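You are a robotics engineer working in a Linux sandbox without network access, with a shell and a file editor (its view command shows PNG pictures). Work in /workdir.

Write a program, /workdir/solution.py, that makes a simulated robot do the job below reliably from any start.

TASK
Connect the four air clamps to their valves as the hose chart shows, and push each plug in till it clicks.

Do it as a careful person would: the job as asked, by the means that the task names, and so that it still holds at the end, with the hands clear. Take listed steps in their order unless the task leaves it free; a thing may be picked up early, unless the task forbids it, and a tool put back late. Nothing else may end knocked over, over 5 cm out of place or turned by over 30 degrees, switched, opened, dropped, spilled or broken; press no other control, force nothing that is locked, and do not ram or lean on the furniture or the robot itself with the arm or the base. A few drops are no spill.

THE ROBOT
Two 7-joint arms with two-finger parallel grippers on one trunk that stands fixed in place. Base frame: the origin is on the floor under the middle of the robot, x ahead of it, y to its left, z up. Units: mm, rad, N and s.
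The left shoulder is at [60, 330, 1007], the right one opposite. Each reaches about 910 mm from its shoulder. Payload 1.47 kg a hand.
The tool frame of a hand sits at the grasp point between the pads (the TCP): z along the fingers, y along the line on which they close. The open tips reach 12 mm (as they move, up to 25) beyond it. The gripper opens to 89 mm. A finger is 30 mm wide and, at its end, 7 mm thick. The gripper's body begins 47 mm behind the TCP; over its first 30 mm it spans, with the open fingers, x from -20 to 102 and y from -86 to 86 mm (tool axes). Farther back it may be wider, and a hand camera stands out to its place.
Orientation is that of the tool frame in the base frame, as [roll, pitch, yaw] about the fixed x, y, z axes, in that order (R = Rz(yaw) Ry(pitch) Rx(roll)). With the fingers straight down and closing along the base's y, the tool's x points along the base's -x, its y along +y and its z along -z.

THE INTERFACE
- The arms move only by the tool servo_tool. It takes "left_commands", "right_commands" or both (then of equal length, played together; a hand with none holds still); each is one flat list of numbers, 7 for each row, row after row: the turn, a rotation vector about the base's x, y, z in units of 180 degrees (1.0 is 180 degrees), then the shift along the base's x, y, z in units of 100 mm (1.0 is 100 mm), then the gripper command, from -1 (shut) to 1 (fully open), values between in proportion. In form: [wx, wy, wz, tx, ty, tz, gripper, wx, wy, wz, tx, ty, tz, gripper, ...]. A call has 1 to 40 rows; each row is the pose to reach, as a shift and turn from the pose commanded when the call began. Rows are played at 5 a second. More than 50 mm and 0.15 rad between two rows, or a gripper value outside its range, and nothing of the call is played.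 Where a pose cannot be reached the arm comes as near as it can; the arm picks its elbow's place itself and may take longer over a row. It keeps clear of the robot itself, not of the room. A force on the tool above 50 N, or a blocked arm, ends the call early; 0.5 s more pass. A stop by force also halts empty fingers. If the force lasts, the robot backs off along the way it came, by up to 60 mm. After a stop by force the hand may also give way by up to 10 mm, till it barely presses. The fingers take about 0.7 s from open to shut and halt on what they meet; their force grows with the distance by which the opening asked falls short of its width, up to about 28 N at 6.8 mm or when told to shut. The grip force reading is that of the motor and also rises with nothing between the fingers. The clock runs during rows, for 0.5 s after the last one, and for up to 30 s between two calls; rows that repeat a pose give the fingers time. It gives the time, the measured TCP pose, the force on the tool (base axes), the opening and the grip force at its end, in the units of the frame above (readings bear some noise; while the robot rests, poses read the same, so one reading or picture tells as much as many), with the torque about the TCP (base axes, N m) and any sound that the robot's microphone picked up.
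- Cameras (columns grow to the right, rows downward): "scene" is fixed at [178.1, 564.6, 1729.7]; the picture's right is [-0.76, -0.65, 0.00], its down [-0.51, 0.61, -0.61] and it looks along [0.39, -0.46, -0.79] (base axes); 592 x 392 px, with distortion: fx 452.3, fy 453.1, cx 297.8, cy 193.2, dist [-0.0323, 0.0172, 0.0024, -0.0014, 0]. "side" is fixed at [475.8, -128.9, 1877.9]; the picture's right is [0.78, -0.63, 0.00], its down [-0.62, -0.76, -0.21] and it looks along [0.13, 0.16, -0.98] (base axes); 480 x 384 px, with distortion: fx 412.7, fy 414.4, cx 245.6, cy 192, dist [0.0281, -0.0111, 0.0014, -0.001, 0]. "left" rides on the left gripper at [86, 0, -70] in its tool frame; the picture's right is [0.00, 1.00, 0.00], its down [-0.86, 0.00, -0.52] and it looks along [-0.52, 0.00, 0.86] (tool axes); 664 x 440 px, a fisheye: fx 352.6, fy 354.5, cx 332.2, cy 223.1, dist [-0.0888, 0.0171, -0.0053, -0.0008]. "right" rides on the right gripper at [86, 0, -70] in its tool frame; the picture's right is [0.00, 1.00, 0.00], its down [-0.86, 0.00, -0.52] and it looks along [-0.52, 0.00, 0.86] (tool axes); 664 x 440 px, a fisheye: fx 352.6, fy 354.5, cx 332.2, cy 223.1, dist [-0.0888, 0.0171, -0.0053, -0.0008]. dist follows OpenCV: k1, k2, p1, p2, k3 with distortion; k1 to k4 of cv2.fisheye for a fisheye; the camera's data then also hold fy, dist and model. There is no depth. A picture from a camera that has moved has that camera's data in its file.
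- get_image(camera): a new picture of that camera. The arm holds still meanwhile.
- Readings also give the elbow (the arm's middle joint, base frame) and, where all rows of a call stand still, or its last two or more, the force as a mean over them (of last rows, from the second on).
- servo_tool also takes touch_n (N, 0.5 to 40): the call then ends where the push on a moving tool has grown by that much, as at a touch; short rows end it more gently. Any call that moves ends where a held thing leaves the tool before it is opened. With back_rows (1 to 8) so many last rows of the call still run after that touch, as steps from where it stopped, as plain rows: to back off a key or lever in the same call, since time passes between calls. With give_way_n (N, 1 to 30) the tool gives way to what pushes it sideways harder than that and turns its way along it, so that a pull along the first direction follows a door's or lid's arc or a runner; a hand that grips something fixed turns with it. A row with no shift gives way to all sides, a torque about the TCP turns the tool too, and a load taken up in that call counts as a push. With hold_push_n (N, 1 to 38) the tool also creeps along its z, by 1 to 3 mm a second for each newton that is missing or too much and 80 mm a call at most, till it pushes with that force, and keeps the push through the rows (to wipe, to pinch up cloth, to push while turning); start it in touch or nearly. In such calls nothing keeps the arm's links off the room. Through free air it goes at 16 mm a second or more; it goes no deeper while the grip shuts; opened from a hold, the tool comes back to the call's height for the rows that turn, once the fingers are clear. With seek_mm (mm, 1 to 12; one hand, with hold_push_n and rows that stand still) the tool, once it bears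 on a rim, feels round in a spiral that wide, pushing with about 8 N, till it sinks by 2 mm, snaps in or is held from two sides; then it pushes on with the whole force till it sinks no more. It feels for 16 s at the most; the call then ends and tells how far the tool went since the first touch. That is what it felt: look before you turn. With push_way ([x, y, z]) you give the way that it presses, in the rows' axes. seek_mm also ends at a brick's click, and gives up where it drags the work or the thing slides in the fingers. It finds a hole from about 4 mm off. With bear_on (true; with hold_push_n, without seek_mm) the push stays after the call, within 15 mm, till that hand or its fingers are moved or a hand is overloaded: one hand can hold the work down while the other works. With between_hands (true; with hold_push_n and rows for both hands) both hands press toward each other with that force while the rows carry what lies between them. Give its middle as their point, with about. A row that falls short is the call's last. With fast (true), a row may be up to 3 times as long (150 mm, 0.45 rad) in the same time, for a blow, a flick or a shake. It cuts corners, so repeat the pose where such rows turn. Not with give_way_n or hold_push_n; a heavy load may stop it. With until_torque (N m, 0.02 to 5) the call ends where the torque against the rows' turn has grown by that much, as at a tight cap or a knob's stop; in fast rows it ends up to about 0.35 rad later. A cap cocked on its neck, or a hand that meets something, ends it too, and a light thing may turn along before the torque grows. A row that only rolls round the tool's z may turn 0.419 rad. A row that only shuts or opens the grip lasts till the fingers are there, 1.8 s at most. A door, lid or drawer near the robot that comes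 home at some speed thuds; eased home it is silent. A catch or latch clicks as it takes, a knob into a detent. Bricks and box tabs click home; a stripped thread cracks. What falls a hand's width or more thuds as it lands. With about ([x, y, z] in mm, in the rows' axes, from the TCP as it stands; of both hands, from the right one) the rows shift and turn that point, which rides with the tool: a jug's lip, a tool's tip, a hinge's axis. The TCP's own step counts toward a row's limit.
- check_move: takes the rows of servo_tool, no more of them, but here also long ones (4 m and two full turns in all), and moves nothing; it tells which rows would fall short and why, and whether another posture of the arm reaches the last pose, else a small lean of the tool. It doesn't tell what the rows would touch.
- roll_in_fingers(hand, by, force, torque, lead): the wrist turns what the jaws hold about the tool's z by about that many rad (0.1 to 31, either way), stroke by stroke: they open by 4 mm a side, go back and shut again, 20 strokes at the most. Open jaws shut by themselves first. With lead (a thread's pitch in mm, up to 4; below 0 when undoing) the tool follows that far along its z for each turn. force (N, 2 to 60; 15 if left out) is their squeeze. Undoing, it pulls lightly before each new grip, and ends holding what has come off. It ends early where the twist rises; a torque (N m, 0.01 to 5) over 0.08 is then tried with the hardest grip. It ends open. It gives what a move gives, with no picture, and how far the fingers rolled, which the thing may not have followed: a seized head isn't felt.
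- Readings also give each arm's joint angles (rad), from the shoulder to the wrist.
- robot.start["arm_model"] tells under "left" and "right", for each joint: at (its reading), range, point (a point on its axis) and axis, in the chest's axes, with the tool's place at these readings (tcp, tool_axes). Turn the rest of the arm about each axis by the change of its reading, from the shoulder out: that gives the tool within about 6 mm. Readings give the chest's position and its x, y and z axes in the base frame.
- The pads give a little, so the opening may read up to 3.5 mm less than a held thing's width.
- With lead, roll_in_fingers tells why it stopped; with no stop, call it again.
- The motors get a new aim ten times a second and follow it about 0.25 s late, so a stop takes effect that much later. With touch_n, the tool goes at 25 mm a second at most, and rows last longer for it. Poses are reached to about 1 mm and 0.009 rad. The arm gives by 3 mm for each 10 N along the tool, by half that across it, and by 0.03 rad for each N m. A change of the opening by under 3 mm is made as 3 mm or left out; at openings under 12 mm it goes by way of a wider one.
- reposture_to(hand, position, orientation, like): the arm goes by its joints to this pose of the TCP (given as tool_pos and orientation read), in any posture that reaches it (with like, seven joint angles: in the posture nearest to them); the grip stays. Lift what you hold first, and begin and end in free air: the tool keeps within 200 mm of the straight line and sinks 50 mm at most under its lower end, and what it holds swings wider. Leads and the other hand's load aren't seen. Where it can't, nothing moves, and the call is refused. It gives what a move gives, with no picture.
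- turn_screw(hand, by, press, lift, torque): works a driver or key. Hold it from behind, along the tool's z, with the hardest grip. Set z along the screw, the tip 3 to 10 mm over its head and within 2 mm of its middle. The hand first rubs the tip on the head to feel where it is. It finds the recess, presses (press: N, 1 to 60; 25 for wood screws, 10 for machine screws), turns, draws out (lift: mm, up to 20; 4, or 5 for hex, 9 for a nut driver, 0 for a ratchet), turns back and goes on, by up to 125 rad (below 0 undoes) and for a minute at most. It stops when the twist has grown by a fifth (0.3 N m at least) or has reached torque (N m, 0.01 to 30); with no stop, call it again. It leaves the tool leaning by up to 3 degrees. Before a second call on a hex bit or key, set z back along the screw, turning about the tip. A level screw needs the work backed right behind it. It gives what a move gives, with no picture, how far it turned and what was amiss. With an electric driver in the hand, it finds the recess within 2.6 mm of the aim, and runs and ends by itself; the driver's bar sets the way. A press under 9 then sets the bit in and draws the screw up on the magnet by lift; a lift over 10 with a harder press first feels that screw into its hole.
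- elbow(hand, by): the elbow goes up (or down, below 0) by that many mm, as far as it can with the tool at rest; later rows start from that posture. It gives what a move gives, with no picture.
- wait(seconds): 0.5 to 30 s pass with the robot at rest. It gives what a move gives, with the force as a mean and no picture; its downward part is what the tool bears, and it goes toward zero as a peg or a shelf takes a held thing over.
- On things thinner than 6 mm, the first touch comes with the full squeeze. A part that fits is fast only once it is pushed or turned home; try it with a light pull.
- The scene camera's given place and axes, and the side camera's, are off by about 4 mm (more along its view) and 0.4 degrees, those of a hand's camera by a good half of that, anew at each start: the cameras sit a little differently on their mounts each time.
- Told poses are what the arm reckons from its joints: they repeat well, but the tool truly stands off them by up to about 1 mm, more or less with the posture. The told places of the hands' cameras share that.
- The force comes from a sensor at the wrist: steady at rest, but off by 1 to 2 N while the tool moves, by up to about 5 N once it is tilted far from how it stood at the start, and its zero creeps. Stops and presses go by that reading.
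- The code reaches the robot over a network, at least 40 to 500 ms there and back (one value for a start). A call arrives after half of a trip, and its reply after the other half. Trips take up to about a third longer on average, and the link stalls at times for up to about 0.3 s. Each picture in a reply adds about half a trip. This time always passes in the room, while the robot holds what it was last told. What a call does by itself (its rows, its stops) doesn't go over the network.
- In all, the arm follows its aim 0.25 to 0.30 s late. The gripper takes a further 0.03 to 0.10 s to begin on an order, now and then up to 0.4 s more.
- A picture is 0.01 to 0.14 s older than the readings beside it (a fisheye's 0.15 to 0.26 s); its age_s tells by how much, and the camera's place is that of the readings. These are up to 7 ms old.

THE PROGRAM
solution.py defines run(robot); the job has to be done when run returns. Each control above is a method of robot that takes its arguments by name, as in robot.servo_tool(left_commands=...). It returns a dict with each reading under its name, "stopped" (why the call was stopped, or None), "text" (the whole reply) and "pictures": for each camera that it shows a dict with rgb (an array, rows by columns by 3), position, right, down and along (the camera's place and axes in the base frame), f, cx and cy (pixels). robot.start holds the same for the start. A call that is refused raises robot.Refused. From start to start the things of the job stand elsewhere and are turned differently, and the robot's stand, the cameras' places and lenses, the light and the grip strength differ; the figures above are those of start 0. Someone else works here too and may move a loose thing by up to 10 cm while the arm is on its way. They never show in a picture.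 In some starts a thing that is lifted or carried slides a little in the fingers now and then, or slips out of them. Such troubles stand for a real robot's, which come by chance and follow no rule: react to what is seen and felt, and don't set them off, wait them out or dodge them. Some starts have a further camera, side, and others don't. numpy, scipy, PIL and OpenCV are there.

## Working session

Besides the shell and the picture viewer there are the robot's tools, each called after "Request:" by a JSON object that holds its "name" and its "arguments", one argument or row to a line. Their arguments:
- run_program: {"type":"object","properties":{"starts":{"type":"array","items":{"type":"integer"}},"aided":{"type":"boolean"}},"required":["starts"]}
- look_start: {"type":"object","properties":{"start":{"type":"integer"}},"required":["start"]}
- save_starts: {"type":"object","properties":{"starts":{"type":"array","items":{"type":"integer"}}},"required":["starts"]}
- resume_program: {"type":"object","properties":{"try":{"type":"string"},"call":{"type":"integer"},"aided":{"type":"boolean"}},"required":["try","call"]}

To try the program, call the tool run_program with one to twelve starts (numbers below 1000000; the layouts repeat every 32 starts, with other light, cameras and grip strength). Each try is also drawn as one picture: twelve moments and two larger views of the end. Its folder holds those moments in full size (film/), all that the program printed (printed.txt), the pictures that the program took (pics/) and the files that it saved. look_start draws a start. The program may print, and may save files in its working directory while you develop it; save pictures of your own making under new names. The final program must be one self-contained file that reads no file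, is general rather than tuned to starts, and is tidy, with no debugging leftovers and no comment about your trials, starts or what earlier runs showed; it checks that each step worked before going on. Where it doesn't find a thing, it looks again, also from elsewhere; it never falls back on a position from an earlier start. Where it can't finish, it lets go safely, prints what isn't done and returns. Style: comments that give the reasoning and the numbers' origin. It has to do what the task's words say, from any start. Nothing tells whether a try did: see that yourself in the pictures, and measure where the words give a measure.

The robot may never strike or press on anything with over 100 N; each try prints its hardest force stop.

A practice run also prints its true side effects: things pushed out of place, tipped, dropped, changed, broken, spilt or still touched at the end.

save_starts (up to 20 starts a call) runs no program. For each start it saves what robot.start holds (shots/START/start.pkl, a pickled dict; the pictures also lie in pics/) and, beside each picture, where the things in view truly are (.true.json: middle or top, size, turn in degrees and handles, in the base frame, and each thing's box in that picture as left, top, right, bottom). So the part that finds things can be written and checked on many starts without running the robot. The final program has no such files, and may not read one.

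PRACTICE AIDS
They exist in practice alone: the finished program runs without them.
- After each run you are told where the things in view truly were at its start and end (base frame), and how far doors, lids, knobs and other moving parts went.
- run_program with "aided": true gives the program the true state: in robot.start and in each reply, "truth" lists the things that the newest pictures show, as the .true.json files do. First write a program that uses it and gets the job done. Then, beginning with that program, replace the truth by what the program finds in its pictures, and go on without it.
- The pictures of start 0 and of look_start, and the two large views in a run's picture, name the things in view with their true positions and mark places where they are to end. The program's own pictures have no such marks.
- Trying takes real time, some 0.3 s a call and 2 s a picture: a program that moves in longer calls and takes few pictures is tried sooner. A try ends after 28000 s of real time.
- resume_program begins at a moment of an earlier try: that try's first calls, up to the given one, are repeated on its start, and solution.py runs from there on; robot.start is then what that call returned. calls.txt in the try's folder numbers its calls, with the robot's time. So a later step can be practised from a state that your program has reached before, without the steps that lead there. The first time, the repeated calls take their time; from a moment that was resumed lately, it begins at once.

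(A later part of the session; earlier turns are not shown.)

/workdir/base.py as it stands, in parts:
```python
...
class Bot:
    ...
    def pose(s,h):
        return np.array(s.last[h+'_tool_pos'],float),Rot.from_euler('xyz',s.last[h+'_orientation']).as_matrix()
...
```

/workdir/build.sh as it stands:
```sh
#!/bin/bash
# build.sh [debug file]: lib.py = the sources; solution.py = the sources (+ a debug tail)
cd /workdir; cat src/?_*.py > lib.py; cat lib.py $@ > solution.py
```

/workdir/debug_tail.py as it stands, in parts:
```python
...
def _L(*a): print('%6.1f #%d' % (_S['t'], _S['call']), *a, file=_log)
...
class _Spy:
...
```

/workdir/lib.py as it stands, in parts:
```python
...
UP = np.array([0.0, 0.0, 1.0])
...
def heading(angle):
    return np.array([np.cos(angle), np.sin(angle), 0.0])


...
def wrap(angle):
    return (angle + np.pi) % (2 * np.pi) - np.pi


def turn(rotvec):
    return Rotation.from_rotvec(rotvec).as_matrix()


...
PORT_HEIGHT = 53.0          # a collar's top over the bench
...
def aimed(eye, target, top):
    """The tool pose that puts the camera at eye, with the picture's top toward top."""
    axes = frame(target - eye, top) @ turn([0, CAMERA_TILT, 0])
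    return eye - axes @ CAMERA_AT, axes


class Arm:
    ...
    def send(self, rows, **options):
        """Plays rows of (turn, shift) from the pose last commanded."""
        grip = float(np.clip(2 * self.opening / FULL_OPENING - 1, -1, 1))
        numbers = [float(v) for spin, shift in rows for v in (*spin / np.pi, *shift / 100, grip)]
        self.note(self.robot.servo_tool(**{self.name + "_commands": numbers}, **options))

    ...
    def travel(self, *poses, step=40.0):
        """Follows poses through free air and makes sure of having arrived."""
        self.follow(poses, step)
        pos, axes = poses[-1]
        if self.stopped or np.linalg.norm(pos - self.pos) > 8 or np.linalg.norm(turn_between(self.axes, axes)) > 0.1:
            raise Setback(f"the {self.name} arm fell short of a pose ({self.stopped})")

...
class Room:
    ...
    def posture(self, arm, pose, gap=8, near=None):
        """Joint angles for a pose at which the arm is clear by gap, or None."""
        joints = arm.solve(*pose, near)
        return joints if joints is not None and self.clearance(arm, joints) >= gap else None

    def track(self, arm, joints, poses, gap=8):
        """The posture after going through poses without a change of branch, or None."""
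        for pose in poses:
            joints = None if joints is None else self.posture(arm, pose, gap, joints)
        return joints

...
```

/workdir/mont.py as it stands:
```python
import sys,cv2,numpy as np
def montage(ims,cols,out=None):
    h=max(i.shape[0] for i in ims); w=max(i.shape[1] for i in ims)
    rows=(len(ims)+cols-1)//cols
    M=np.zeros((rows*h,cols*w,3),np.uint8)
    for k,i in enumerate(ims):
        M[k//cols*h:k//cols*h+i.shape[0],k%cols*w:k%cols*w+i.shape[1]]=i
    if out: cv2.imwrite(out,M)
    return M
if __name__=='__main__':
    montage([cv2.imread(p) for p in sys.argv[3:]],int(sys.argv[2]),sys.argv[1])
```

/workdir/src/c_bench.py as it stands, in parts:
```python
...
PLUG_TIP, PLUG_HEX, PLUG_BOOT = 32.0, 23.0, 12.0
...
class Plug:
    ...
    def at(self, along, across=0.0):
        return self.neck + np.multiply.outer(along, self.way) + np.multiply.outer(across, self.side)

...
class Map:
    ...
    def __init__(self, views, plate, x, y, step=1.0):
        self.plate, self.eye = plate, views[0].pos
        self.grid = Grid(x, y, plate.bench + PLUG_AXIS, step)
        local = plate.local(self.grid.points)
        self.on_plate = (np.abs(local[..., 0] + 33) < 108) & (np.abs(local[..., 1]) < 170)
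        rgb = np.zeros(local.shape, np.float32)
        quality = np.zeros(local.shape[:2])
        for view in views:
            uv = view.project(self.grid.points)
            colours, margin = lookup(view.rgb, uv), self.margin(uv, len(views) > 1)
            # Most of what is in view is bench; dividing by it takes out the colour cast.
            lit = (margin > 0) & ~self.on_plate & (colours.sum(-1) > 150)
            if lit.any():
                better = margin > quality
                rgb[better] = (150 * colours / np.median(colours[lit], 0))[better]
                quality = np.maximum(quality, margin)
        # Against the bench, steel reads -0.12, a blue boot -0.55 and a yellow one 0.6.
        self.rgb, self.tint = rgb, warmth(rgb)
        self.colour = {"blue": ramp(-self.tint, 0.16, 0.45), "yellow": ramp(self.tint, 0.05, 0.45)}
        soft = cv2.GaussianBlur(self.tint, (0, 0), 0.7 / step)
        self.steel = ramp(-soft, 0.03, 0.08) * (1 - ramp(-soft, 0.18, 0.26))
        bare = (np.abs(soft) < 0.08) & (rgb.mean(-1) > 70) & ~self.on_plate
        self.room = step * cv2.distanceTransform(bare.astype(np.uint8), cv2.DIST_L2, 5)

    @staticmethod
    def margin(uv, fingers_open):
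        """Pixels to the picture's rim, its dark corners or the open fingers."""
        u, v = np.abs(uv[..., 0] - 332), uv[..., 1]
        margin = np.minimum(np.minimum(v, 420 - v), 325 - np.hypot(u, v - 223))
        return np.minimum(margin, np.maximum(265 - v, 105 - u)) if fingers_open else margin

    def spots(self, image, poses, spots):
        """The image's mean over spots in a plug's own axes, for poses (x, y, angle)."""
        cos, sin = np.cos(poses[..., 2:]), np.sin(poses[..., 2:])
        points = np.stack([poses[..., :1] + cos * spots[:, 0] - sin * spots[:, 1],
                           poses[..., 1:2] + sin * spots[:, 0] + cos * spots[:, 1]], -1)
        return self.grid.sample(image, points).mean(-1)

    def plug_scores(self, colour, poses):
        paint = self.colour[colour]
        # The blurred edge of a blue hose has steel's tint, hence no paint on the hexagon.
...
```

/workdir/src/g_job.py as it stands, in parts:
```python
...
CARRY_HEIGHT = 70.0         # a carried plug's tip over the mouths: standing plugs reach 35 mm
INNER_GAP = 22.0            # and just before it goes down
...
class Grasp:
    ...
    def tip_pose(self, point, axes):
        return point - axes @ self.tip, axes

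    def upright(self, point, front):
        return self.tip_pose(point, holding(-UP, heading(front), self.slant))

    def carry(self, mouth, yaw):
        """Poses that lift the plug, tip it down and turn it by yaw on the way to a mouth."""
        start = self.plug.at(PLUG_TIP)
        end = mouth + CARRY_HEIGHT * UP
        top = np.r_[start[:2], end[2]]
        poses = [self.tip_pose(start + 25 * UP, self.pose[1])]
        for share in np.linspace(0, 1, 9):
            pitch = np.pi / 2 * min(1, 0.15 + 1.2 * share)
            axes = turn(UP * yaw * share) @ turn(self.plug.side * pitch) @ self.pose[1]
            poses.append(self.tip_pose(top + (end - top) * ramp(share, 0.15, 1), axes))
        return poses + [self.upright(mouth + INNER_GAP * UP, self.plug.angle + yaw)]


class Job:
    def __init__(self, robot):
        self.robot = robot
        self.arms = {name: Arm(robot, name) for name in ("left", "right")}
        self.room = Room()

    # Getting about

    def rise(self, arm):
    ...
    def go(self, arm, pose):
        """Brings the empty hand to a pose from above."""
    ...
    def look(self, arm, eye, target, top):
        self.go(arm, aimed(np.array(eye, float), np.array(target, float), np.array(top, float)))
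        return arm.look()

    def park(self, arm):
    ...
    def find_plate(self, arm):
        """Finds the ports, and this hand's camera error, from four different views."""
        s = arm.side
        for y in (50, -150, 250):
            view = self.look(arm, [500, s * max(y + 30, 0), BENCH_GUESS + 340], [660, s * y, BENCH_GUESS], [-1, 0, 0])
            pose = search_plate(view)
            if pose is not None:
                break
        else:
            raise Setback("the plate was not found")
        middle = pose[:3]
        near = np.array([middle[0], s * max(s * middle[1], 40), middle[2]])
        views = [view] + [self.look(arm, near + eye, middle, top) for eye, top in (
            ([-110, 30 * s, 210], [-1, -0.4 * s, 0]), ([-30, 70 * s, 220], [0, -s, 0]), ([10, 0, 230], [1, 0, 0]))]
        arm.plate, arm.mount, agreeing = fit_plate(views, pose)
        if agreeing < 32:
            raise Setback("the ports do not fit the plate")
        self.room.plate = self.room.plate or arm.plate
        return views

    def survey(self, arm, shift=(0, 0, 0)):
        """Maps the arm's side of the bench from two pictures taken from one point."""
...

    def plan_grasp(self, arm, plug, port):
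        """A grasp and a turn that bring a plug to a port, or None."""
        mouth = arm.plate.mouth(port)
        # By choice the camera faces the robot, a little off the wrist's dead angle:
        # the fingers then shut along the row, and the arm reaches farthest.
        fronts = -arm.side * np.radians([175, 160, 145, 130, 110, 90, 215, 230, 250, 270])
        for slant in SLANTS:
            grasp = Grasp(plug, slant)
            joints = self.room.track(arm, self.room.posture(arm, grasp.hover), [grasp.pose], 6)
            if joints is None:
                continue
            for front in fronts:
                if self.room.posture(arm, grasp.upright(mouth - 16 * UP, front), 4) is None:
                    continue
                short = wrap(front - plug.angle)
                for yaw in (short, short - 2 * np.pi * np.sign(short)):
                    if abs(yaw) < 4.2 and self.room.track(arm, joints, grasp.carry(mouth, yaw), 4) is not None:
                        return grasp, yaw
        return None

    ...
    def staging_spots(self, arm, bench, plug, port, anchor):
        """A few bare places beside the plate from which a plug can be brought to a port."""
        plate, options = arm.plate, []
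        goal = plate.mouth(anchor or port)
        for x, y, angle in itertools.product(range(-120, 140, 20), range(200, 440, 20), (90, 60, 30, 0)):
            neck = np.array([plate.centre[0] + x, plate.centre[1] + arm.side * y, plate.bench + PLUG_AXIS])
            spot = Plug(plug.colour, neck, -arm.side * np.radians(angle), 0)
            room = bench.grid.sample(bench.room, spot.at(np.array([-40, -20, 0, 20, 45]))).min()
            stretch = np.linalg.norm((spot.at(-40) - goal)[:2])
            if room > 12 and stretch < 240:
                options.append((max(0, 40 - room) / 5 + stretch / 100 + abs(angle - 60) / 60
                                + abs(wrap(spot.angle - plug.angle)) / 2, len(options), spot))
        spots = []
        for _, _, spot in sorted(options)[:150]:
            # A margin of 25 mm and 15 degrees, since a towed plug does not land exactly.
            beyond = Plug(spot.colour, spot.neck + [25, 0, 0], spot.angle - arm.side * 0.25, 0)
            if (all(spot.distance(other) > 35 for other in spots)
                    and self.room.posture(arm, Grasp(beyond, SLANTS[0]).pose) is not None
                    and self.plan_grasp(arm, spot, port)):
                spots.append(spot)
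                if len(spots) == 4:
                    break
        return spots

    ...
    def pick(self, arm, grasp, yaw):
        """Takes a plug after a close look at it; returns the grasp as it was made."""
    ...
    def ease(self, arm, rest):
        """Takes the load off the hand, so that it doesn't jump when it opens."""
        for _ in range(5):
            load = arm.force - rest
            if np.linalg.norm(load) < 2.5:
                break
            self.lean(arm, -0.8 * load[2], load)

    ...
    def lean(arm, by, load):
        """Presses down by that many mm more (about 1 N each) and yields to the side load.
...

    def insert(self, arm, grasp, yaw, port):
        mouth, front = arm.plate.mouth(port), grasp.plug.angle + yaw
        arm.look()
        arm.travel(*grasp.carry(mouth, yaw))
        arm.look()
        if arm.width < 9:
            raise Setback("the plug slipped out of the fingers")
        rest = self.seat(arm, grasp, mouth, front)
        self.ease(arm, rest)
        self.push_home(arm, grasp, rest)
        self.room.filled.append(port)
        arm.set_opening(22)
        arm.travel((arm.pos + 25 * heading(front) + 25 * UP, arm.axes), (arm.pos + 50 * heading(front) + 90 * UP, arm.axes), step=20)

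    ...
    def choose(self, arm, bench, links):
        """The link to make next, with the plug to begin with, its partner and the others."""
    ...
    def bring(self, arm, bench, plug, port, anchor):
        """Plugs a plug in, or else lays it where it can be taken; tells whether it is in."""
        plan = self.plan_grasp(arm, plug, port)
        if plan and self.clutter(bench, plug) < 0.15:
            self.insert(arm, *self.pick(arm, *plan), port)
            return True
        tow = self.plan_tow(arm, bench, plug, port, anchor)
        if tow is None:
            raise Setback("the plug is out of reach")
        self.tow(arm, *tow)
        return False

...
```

```bash
cd /workdir && python3 - <<'E'
p='src/c_bench.py'; s=open(p).read()
s=s.replace("""        local = plate.local(self.grid.points)
        self.on_plate = (np.abs(local[..., 0] + 33) < 108) & (np.abs(local[..., 1]) < 170)
        rgb = np.zeros(local.shape, np.float32)
""","""        # The plate hides the bench under its base and, seen aslant, behind its blocks.
        self.on_plate = False
        for height, margin in ((0, 0), (PORT_HEIGHT, 12)):
            share = height / (self.eye[2] - plate.bench)
            local = plate.local(self.grid.points + share * (self.eye - self.grid.points))
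            self.on_plate |= (np.abs(local[..., 0] + 33) < 108 - margin) & (np.abs(local[..., 1]) < 170 - margin)
        rgb = np.zeros(local.shape, np.float32)
""")
open(p,'w').write(s)
p='src/g_job.py'; s=open(p).read()
a=s.index('    def carry('); b=s.index('class Job')
s=s[:a]+'''    def carry(self, stations):
        """Poses that lift the plug through stations of (its tip's place, pitch, yaw)."""
        tip = self.plug.at(PLUG_TIP)
        keys = np.array([np.r_[point, pitch, yaw] for point, pitch, yaw in [(tip + 25 * UP, 0, 0)] + stations])
        steps = [keys[0]]
        for last, key in zip(keys, keys[1:]):
            count = int(max(np.linalg.norm((key - last)[:3]) / 80, np.linalg.norm((key - last)[3:]) / 0.4)) + 1
            steps += list(np.linspace(last, key, count + 1)[1:])
        return [self.tip_pose(step[:3], turn(UP * step[4]) @ turn(self.plug.side * step[3]) @ self.pose[1])
                for step in steps]

    def first_carry(self, mouth, yaw, outward):
        """Hangs the other plug up, and lays it out straight on the way to the port."""
        tip = self.plug.at(PLUG_TIP)
        inward = wrap(outward + np.pi - self.plug.angle)
        hang = np.r_[(mouth + 240 * heading(outward))[:2], tip[2] + 290]
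        return self.carry([(np.r_[(tip + hang)[:2] / 2, tip[2] + 250], 0.2, inward / 2), (hang, np.pi / 2, inward),
                           (mouth + 70 * UP + 25 * heading(outward), np.pi / 2, yaw),
                           (mouth + INNER_GAP * UP, np.pi / 2, yaw)])

    def second_carry(self, mouth, yaw, anchor):
        """Goes over the hose's other port in an arc that leaves the hose no slack to snag."""
        tip = self.plug.at(PLUG_TIP)
        return self.carry([((tip + anchor) / 2 + 170 * UP, 0.5, 0.3 * yaw), (anchor + 190 * UP, np.pi / 2, 0.75 * yaw),
                           (mouth + CARRY_HEIGHT * UP, np.pi / 2, yaw), (mouth + INNER_GAP * UP, np.pi / 2, yaw)])


'''+s[b:]
s=s.replace("def plan_grasp(self, arm, plug, port):","def plan_grasp(self, arm, plug, port, anchor=None):")
s=s.replace("""                    if abs(yaw) < 4.2 and self.room.track(arm, joints, grasp.carry(mouth, yaw), 4) is not None:
""","""                    if abs(yaw) < 5 and self.room.track(arm, joints, self.route(arm, grasp, yaw, port, anchor), 4) is not None:
""")
s=s.replace("""    @staticmethod
    def clutter(""","""    @staticmethod
    def route(arm, grasp, yaw, port, anchor):
        mouth = arm.plate.mouth(port)
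        if anchor is None:
            return grasp.first_carry(mouth, yaw, arm.side * np.radians(80))
        return grasp.second_carry(mouth, yaw, arm.plate.mouth(anchor))

    @staticmethod
    def clutter(""")
s=s.replace("and self.plan_grasp(arm, spot, port)):","and self.plan_grasp(arm, spot, port, anchor)):")
s=s.replace("plan = self.plan_grasp(arm, plug, port)\n","plan = self.plan_grasp(arm, plug, port, anchor)\n")
s=s.replace("self.insert(arm, *self.pick(arm, *plan), port)","self.insert(arm, *self.pick(arm, *plan), port, anchor)")
s=s.replace("def insert(self, arm, grasp, yaw, port):","def insert(self, arm, grasp, yaw, port, anchor):")
s=s.replace("arm.travel(*grasp.carry(mouth, yaw))","arm.travel(*self.route(arm, grasp, yaw, port, anchor), step=30)")
s=s.replace("""        self.go(arm, aimed(np.array(eye, float), np.array(target, float), np.array(top, float)))
        return arm.look()
""","""        \"\"\"A picture from eye; the hand rolls a little where the wrist needs that.\"\"\"
        poses = [aimed(np.array(eye, float), np.array(target, float), turn(UP * roll) @ top)
                 for roll in (0, 0.25, -0.25, 0.5, -0.5, 0.8, -0.8)]
        self.go(arm, next((p for p in poses if self.room.posture(arm, p) is not None), poses[0]))
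        return arm.look()
""")
s=s.replace("([-110, 30 * s, 210], [-1, -0.4 * s, 0]), ([-30, 70 * s, 220], [0, -s, 0]), ([10, 0, 230], [1, 0, 0]))]","([-110, 30 * s, 235], [-1, -0.5 * s, 0]), ([-30, 70 * s, 260], [0, -s, 0]), ([10, 0, 260], [1, 0, 0]))]")
open(p,'w').write(s)
E
cat > exp1.py <<'E'

def run(robot):
    robot=_Spy(robot); j=Job(robot); L,R=j.arms['left'],j.arms['right']
    j.find_plate(R); c=R.plate.centre
    j.look(L,[c[0]-230,c[1]+130,1000],[c[0]-20,c[1]-200,800],[-1,0.7,0])
    def obs(): robot.get_image(camera='left')
    port=('clamp',3,'yellow'); mouth=R.plate.mouth(port)
    b=j.survey(R); link,first,partner,others=j.choose(R,b,[(port,('valve',1,'yellow'))])
    g,yaw=j.pick(R,*j.plan_grasp(R,first,port)); front=g.plug.angle+yaw
    P=j.route(R,g,yaw,port,None); n=len(P)
    for part in (P[:5],P[5:9],P[9:12],P[12:]):
        if part: R.travel(*part,step=30); obs()
    def tip(): return R.pos+R.axes@g.tip-mouth
    def hold(n=3): R.send([(np.zeros(3),np.zeros(3))]*n)
    for off in ((0,0),(0,2),(3,0),(0,-4),(0,0)):
        R.travel(g.upright(mouth+[*off,4],front)); a=tip(); hold(); b_=tip(); hold(); _L('OFF',off,a,b_,tip()); rest=R.force; tot=0
        for k in range(14):
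            load=R.force-rest
            if load[2]>11: break
            if load[2]<1: R.send([(np.zeros(3),np.array([0,0,-1.5]))])
            else: j.lean(R,2,load)
            _L('   T',tip(),R.force-rest)
        j.ease(R,rest); _L('   E',tip(),R.force-rest)
        if off!=(0,0) or not _S.get('x'): R.travel((R.pos+16*UP,R.axes),step=4); _S['x']=1
    R.look()
    for k in range(22):
        load=R.force-rest
        if load[2]>31 or R.sounds: break
        j.lean(R,4 if load[2]<15 else 2,load); _L('   T',tip(),R.force-rest,R.width,R.sounds)
    R.look(); j.ease(R,rest); _L('   E',tip(),R.force-rest); obs()
E
./build.sh debug_tail.py exp1.py
```

```text
(no output)
```

Request:
{"name": "run_program", "arguments": {
  "starts": [4]
}}

```text
start 4: the program ran to its end; ended at 203 s after 133 calls; force stops 0; side effects: yellow hose b is still touched; picture: runs/012_start4/film.png
truly, at the start (base frame, mm): blue hose middle [637.0, 323.0, 744.0]; blue hose plug middle [627.0, 216.0, 746.0], turned -116.0 degrees; blue hose plug middle [590.0, 225.0, 746.0], turned 157.0 degrees; yellow hose middle [628.0, -360.0, 743.0]; yellow hose plug middle [620.0, -254.0, 746.0], turned 104.0 degrees; yellow hose plug middle [583.0, -263.0, 746.0], turned 104.0 degrees; blue hose middle [779.0, -241.0, 746.0]; blue hose plug middle [820.0, -144.0, 746.0], turned 98.0 degrees; blue hose plug middle [783.0, -135.0, 746.0], turned 74.0 degrees; yellow hose middle [663.0, 328.0, 743.0]; yellow hose plug middle [705.0, 227.0, 746.0], turned 26.0 degrees; yellow hose plug middle [667.0, 223.0, 746.0], turned 24.0 degrees; blue hose middle [768.0, 326.0, 743.0]; blue hose plug middle [780.0, 220.0, 746.0], turned 86.0 degrees; blue hose plug middle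 [742.0, 222.0, 746.0], turned 86.0 degrees; yellow hose middle [741.0, -407.0, 743.0]
truly, at the end (base frame, mm): blue hose middle [637.0, 323.0, 744.0]; blue hose plug middle [627.0, 216.0, 746.0], turned -116.0 degrees; blue hose plug middle [590.0, 225.0, 746.0], turned 157.0 degrees; yellow hose middle [702.0, -200.0, 784.0]; yellow hose plug middle [693.0, -344.0, 746.0], turned -5.0 degrees; yellow hose plug middle [625.0, -158.0, 806.0], turned 24.0 degrees; blue hose middle [779.0, -241.0, 746.0]; blue hose plug middle [820.0, -144.0, 746.0], turned 98.0 degrees; blue hose plug middle [783.0, -135.0, 746.0], turned 74.0 degrees; yellow hose middle [663.0, 328.0, 743.0]; yellow hose plug middle [705.0, 227.0, 746.0], turned 26.0 degrees; yellow hose plug middle [667.0, 223.0, 746.0], turned 24.0 degrees; blue hose middle [768.0, 326.0, 743.0]; blue hose plug middle [780.0, 220.0, 746.0], turned 86.0 degrees; blue hose plug middle [742.0, 222.0, 746.0], turned 86.0 degrees; yellow hose middle [741.0, -407.0, 743.0]
```

```bash
cd /workdir && grep -E "OFF|   T |   E |Error|Setback" runs/012_start4/log.txt | cut -c8-100; cd runs/012_start4/pics; python3 /workdir/mont.py /workdir/v/a.png 3 $(ls *left.png | tail -5) $(ls *right.png | tail -1)
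```

```text
#43 OFF (0, 0) [-0.6 -0.6  4.2] [-0.8 -0.5  4.4] [-0.8 -0.5  4.4]
#44    T [-0.2  0.   2.7] [ 0.5 -0.6  0.5]
#45    T [-0.1  0.   0.9] [ 0.  -0.3  0.1]
#46    T [-0.1  0.3 -0.1] [ 0.  -0.7 -0.3]
#47    T [ 0.2  0.6 -0.2] [-0.1 -0.2  1.2]
#48    T [-0.2  0.6 -1. ] [-0.4  0.6  4.4]
#49    T [-0.2  0.4 -1.4] [ 0.  -0.4  6.2]
#50    T [-0.2  0.4 -1.8] [1.4 0.3 7.5]
#51    T [ 0.1  0.5 -3. ] [ 0.4 -0.6 10. ]
#52    T [-0.   0.5 -3.4] [ 0.2  0.6 11.9]
#55    E [-0.   0.5 -3.4] [0.6 0.4 0.9]
#59 OFF (0, 2) [0.8 2.2 4.1] [0.5 2.1 3.9] [0.5 2.1 3.9]
#60    T [0.3 2.2 2.7] [ 0.3 -0.1 -0.2]
#61    T [0.3 2.2 0.7] [ 0.1 -0.1 -0.1]
#62    T [1.  0.9 0.6] [-0.6 -2.2  1.6]
#63    T [ 0.9  1.1 -0.3] [ 0.5 -2.8  3.2]
#64    T [ 0.8  0.9 -1.1] [ 0.9 -2.9  4.6]
#65    T [ 0.9  0.8 -1.8] [ 1.  -1.1  6.5]
#66    T [ 0.9  0.8 -2.2] [-0.9 -2.3  9.2]
#67    T [ 0.7  0.9 -3.1] [ 1.3 -1.8  9.6]
#68    T [ 0.7  1.  -3.3] [ 1.5 -1.1 10.7]
#69    T [ 0.7  0.9 -4.1] [-0.3 -1.4 13.9]
#73    E [ 0.5  0.8 -4.1] [1.  1.4 0.9]
#77 OFF (3, 0) [2.9 1.  3.9] [2.8 0.5 3.9] [2.8 0.5 4. ]
#78    T [3.  0.6 3.1] [ 0.4 -0.3  0.3]
#79    T [2.9 0.5 0.7] [ 0.2 -0.1  0. ]
#80    T [ 2.8  0.6 -0. ] [-0.3 -0.3  0.8]
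#81    T [ 2.7  0.5 -0. ] [-1.6 -0.6  3.7]
#82    T [ 2.7  0.6 -0.1] [-3.4 -0.8  7. ]
#83    T [ 2.8  0.6 -0. ] [-2.  -0.6  8.4]
#84    T [ 2.1  0.7 -2.3] [-1.4 -0.1  9.6]
#85    T [ 1.8  0.5 -3.3] [0.3 0.2 9.8]
#86    T [ 1.8  0.5 -3.6] [-1.3 -0.4 12.1]
#87    E [ 1.7  0.5 -3.6] [ 1.6  0.7 -0.8]
#91 OFF (0, -4) [-0.3 -4.4  4.1] [-0.1 -4.2  4.6] [-0.1 -4.2  4.6]
#92    T [-0.1 -4.3  3.2] [ 0.2  0.2 -0.3]
#93    T [-0.1 -4.   1.1] [ 0.1  0.  -0.2]
#94    T [-0.2 -4.2  0.3] [-0.1  0.1  0.1]
#95    T [-0.1 -4.2  0.3] [-1.4 -0.6  3.1]
#96    T [-0.1 -4.1  0.3] [-2.3  0.3  5.5]
#97    T [-0.  -4.1  0.3] [-2.4 -0.5  8.2]
#98    T [-0.1 -4.1  0.3] [-0.6 -0.7 10.2]
#99    T [ 0.3 -4.2  0.3] [-1.7 -0.8 13.1]
#100    E [-0.3 -4.5  0.6] [ 0.1 -0.5 -0.1]
#104 OFF (0, 0) [ 0.3 -0.4  3.7] [ 0.3 -0.6  3.7] [ 0.3 -0.5  3.7]
#105    T [ 0.2 -0.7  2.6] [ 0.4 -0.1  0.3]
#106    T [ 0.2 -0.7  1.5] [ 0.7 -0.3  0.4]
#107    T [ 0.6 -0.4 -0.4] [ 0.6 -0.2  0.6]
#108    T [ 0.9 -0.1 -0.7] [1.1 0.1 1.7]
#109    T [ 1.2 -0.1 -0.8] [2.2 0.6 4.9]
#110    T [ 1.   0.5 -2.2] [1.5 0.2 5.5]
#111    T [ 0.9  0.6 -2.8] [1.3 0.7 7.1]
#112    T [ 1.   0.4 -3.2] [1.4 0.1 9.3]
#113    T [ 0.8  0.7 -4.2] [ 1.6  0.7 10.1]
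#114    T [ 0.8  0.7 -4.8] [ 1.9  0.5 13. ]
#117    E [ 0.7  0.7 -4.8] [ 0.3  0.2 -0.2]
#120    T [ 0.7  0.7 -4.7] [0.8 0.1 5.3] 11.5 []
#121    T [ 0.7  0.7 -4.7] [-0.5 -0.3 10.5] 11.5 []
#122    T [ 0.9  0.5 -5.1] [-0.7  0.1 15.4] 11.5 []
#123    T [ 0.9  0.5 -5.5] [-1.6 -0.8 17.3] 11.5 []
#124    T [ 0.8  0.4 -5.9] [-0.8 -0.4 19.2] 11.5 []
#125    T [  0.7   0.6 -10.5] [ 2.9  1.2 14.3] 11.5 ['snap']
#132    E [  0.5   0.5 -10.5] [2.6 2.3 0. ]
```

View /workdir/v/a.png

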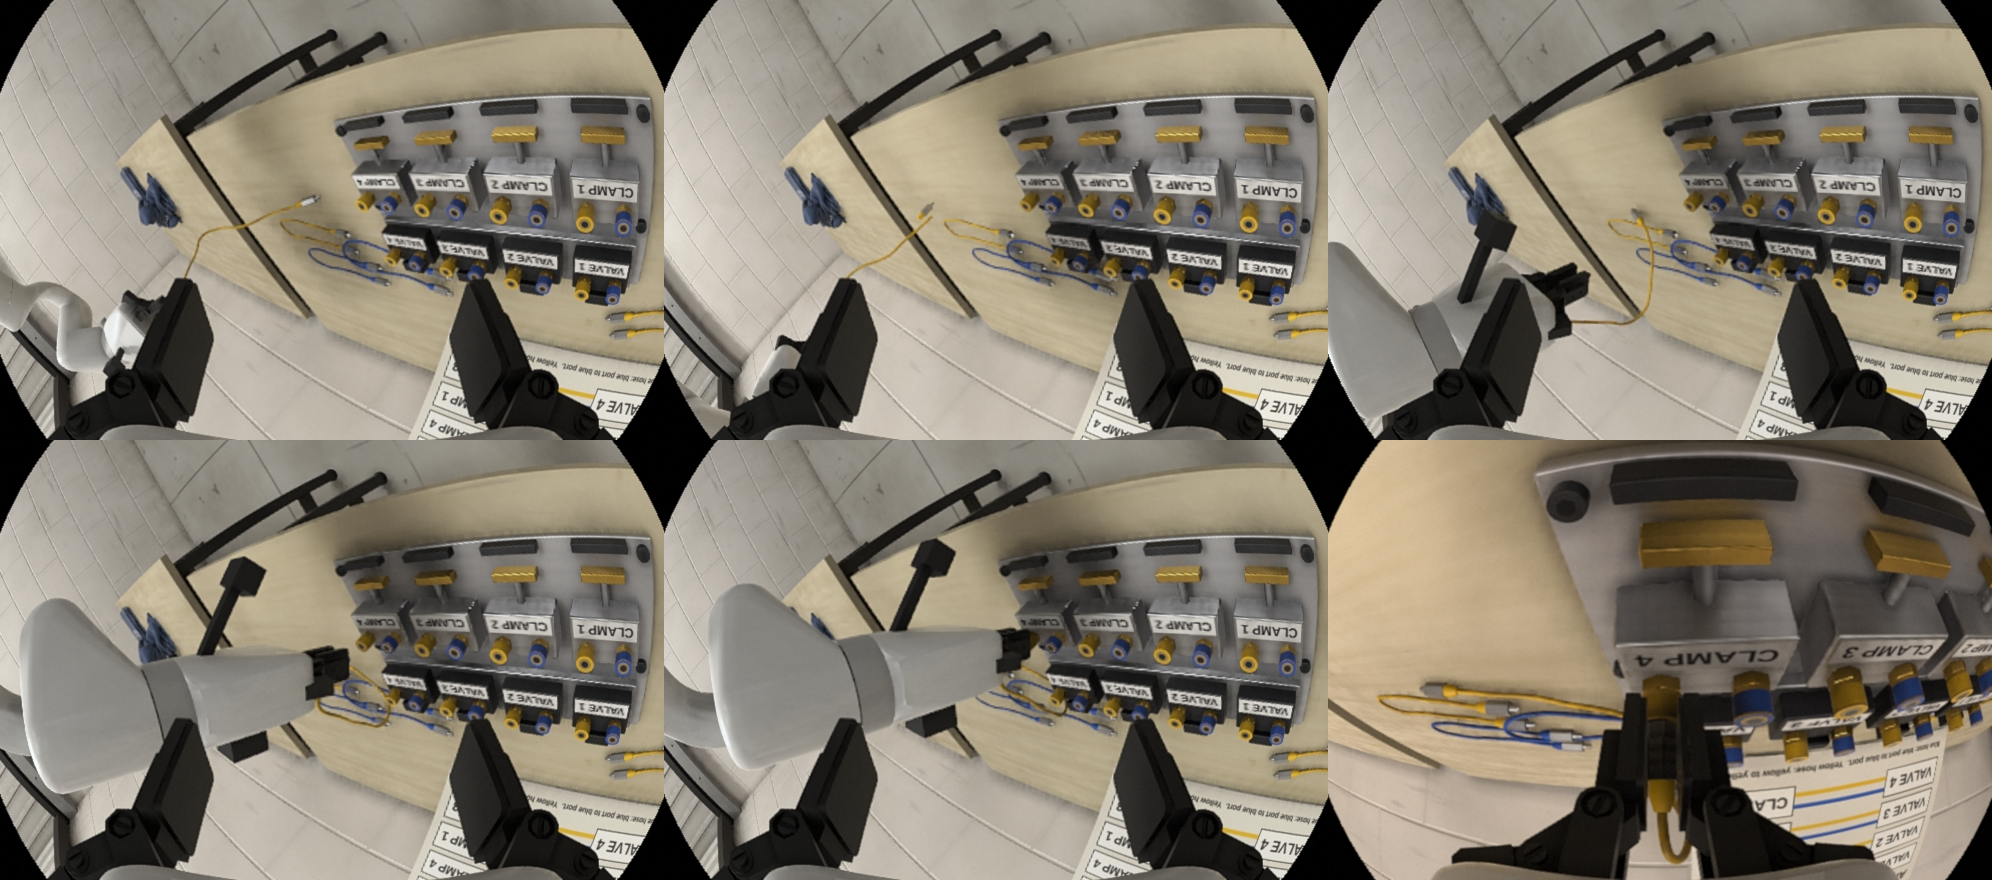

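```bash
cd /workdir; ls; wc -l src/*; cat build.sh; cat src/a_geo.py
```

```text
base.py
build.sh
dbg.py
debug_tail.py
exp1.py
geo.py
kin.py
lib.py
mont.py
pics
rr.py
runs
shots
show.sh
solution.py
src
start0
t1.py
t10.py
t11.py
t2.py
t3.py
t4.py
t5.py
t6.py
t7.py
t8.py
t9.py
up.py
v
   96 src/a_geo.py
  108 src/b_plate.py
  169 src/c_bench.py
  146 src/e_arm.py
   55 src/f_room.py
  478 src/g_job.py
 1052 total
#!/bin/bash
# build.sh [debug file]: lib.py = the sources; solution.py = the sources (+ a debug tail)
cd /workdir; cat src/?_*.py > lib.py; cat lib.py $@ > solution.py
import itertools

import cv2
import numpy as np
from scipy.optimize import least_squares, linear_sum_assignment
from scipy.spatial.transform import Rotation

UP = np.array([0.0, 0.0, 1.0])
COLOURS = ("blue", "yellow")


def unit(v):
    v = np.asarray(v, float)
    return v / np.linalg.norm(v)


def heading(angle):
    return np.array([np.cos(angle), np.sin(angle), 0.0])


def azimuth(v):
    return np.arctan2(v[1], v[0])


def wrap(angle):
    return (angle + np.pi) % (2 * np.pi) - np.pi


def turn(rotvec):
    return Rotation.from_rotvec(rotvec).as_matrix()


def turn_between(a, b):
    """The rotation vector that takes orientation a to orientation b."""
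    return Rotation.from_matrix(b @ a.T).as_rotvec()


def frame(z, x):
    """Tool axes with the given z and with x as near to the given one as can be."""
    z = unit(z)
    x = unit(x - z * np.dot(x, z))
    return np.stack([x, np.cross(z, x), z], 1)


def ramp(value, low, high):
    return np.clip((value - low) / (high - low), 0, 1)


def lookup(image, uv):
    """Bilinear samples of an image at columns and rows uv, zero outside it."""
    flat = uv.reshape(-1, 2).astype(np.float32)
    count = len(flat)
    # cv2.remap takes no side over 32767, so the list is folded into rows.
    flat = np.pad(flat, ((0, -count % 256), (0, 0))).reshape(-1, 256, 2)
    values = cv2.remap(image, flat, None, cv2.INTER_LINEAR)
    return values.reshape((-1,) + image.shape[2:])[:count].reshape(uv.shape[:-1] + image.shape[2:])


class View:
    """A picture of a hand's fisheye camera, with the camera's pose."""

    def __init__(self, picture, mount=np.zeros(6)):
        self.picture = picture
        self.rgb = np.asarray(picture["rgb"], np.float32)
        self.grey = self.rgb.mean(2)
        self.remount(mount)

    def remount(self, mount):
        """Corrects the told pose by a turn and a shift in the camera's own axes."""
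        axes = np.array([self.picture[k] for k in ("right", "down", "along")], float).T
        self.pos = np.array(self.picture["position"], float) + axes @ mount[3:]
        self.axes = axes @ turn(mount[:3])

    def project(self, points):
        d = (points - self.pos) @ self.axes
        r = np.hypot(d[..., 0], d[..., 1]) + 1e-9
        t = np.minimum(np.arctan2(r, d[..., 2]), 1.5)
        k, t2 = self.picture["dist"], t * t
        scale = t * (1 + t2 * (k[0] + t2 * (k[1] + t2 * (k[2] + t2 * k[3])))) / r
        return np.stack([self.picture["f"] * d[..., 0] * scale + self.picture["cx"],
                         self.picture["fy"] * d[..., 1] * scale + self.picture["cy"]], -1)

    def sample(self, image, points):
        return lookup(image, self.project(points))


class Grid:
    """A level raster in the base frame; rows run along x and columns along y."""

    def __init__(self, x, y, z, step=1.0):
        self.origin, self.step = np.array([x[0], y[0]], float), step
        xs, ys = np.meshgrid(np.arange(*x, step), np.arange(*y, step), indexing="ij")
        self.points = np.stack([xs, ys, np.full_like(xs, z)], -1)

    def sample(self, image, points):
        return lookup(image, ((points[..., :2] - self.origin) / self.step)[..., ::-1])
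```

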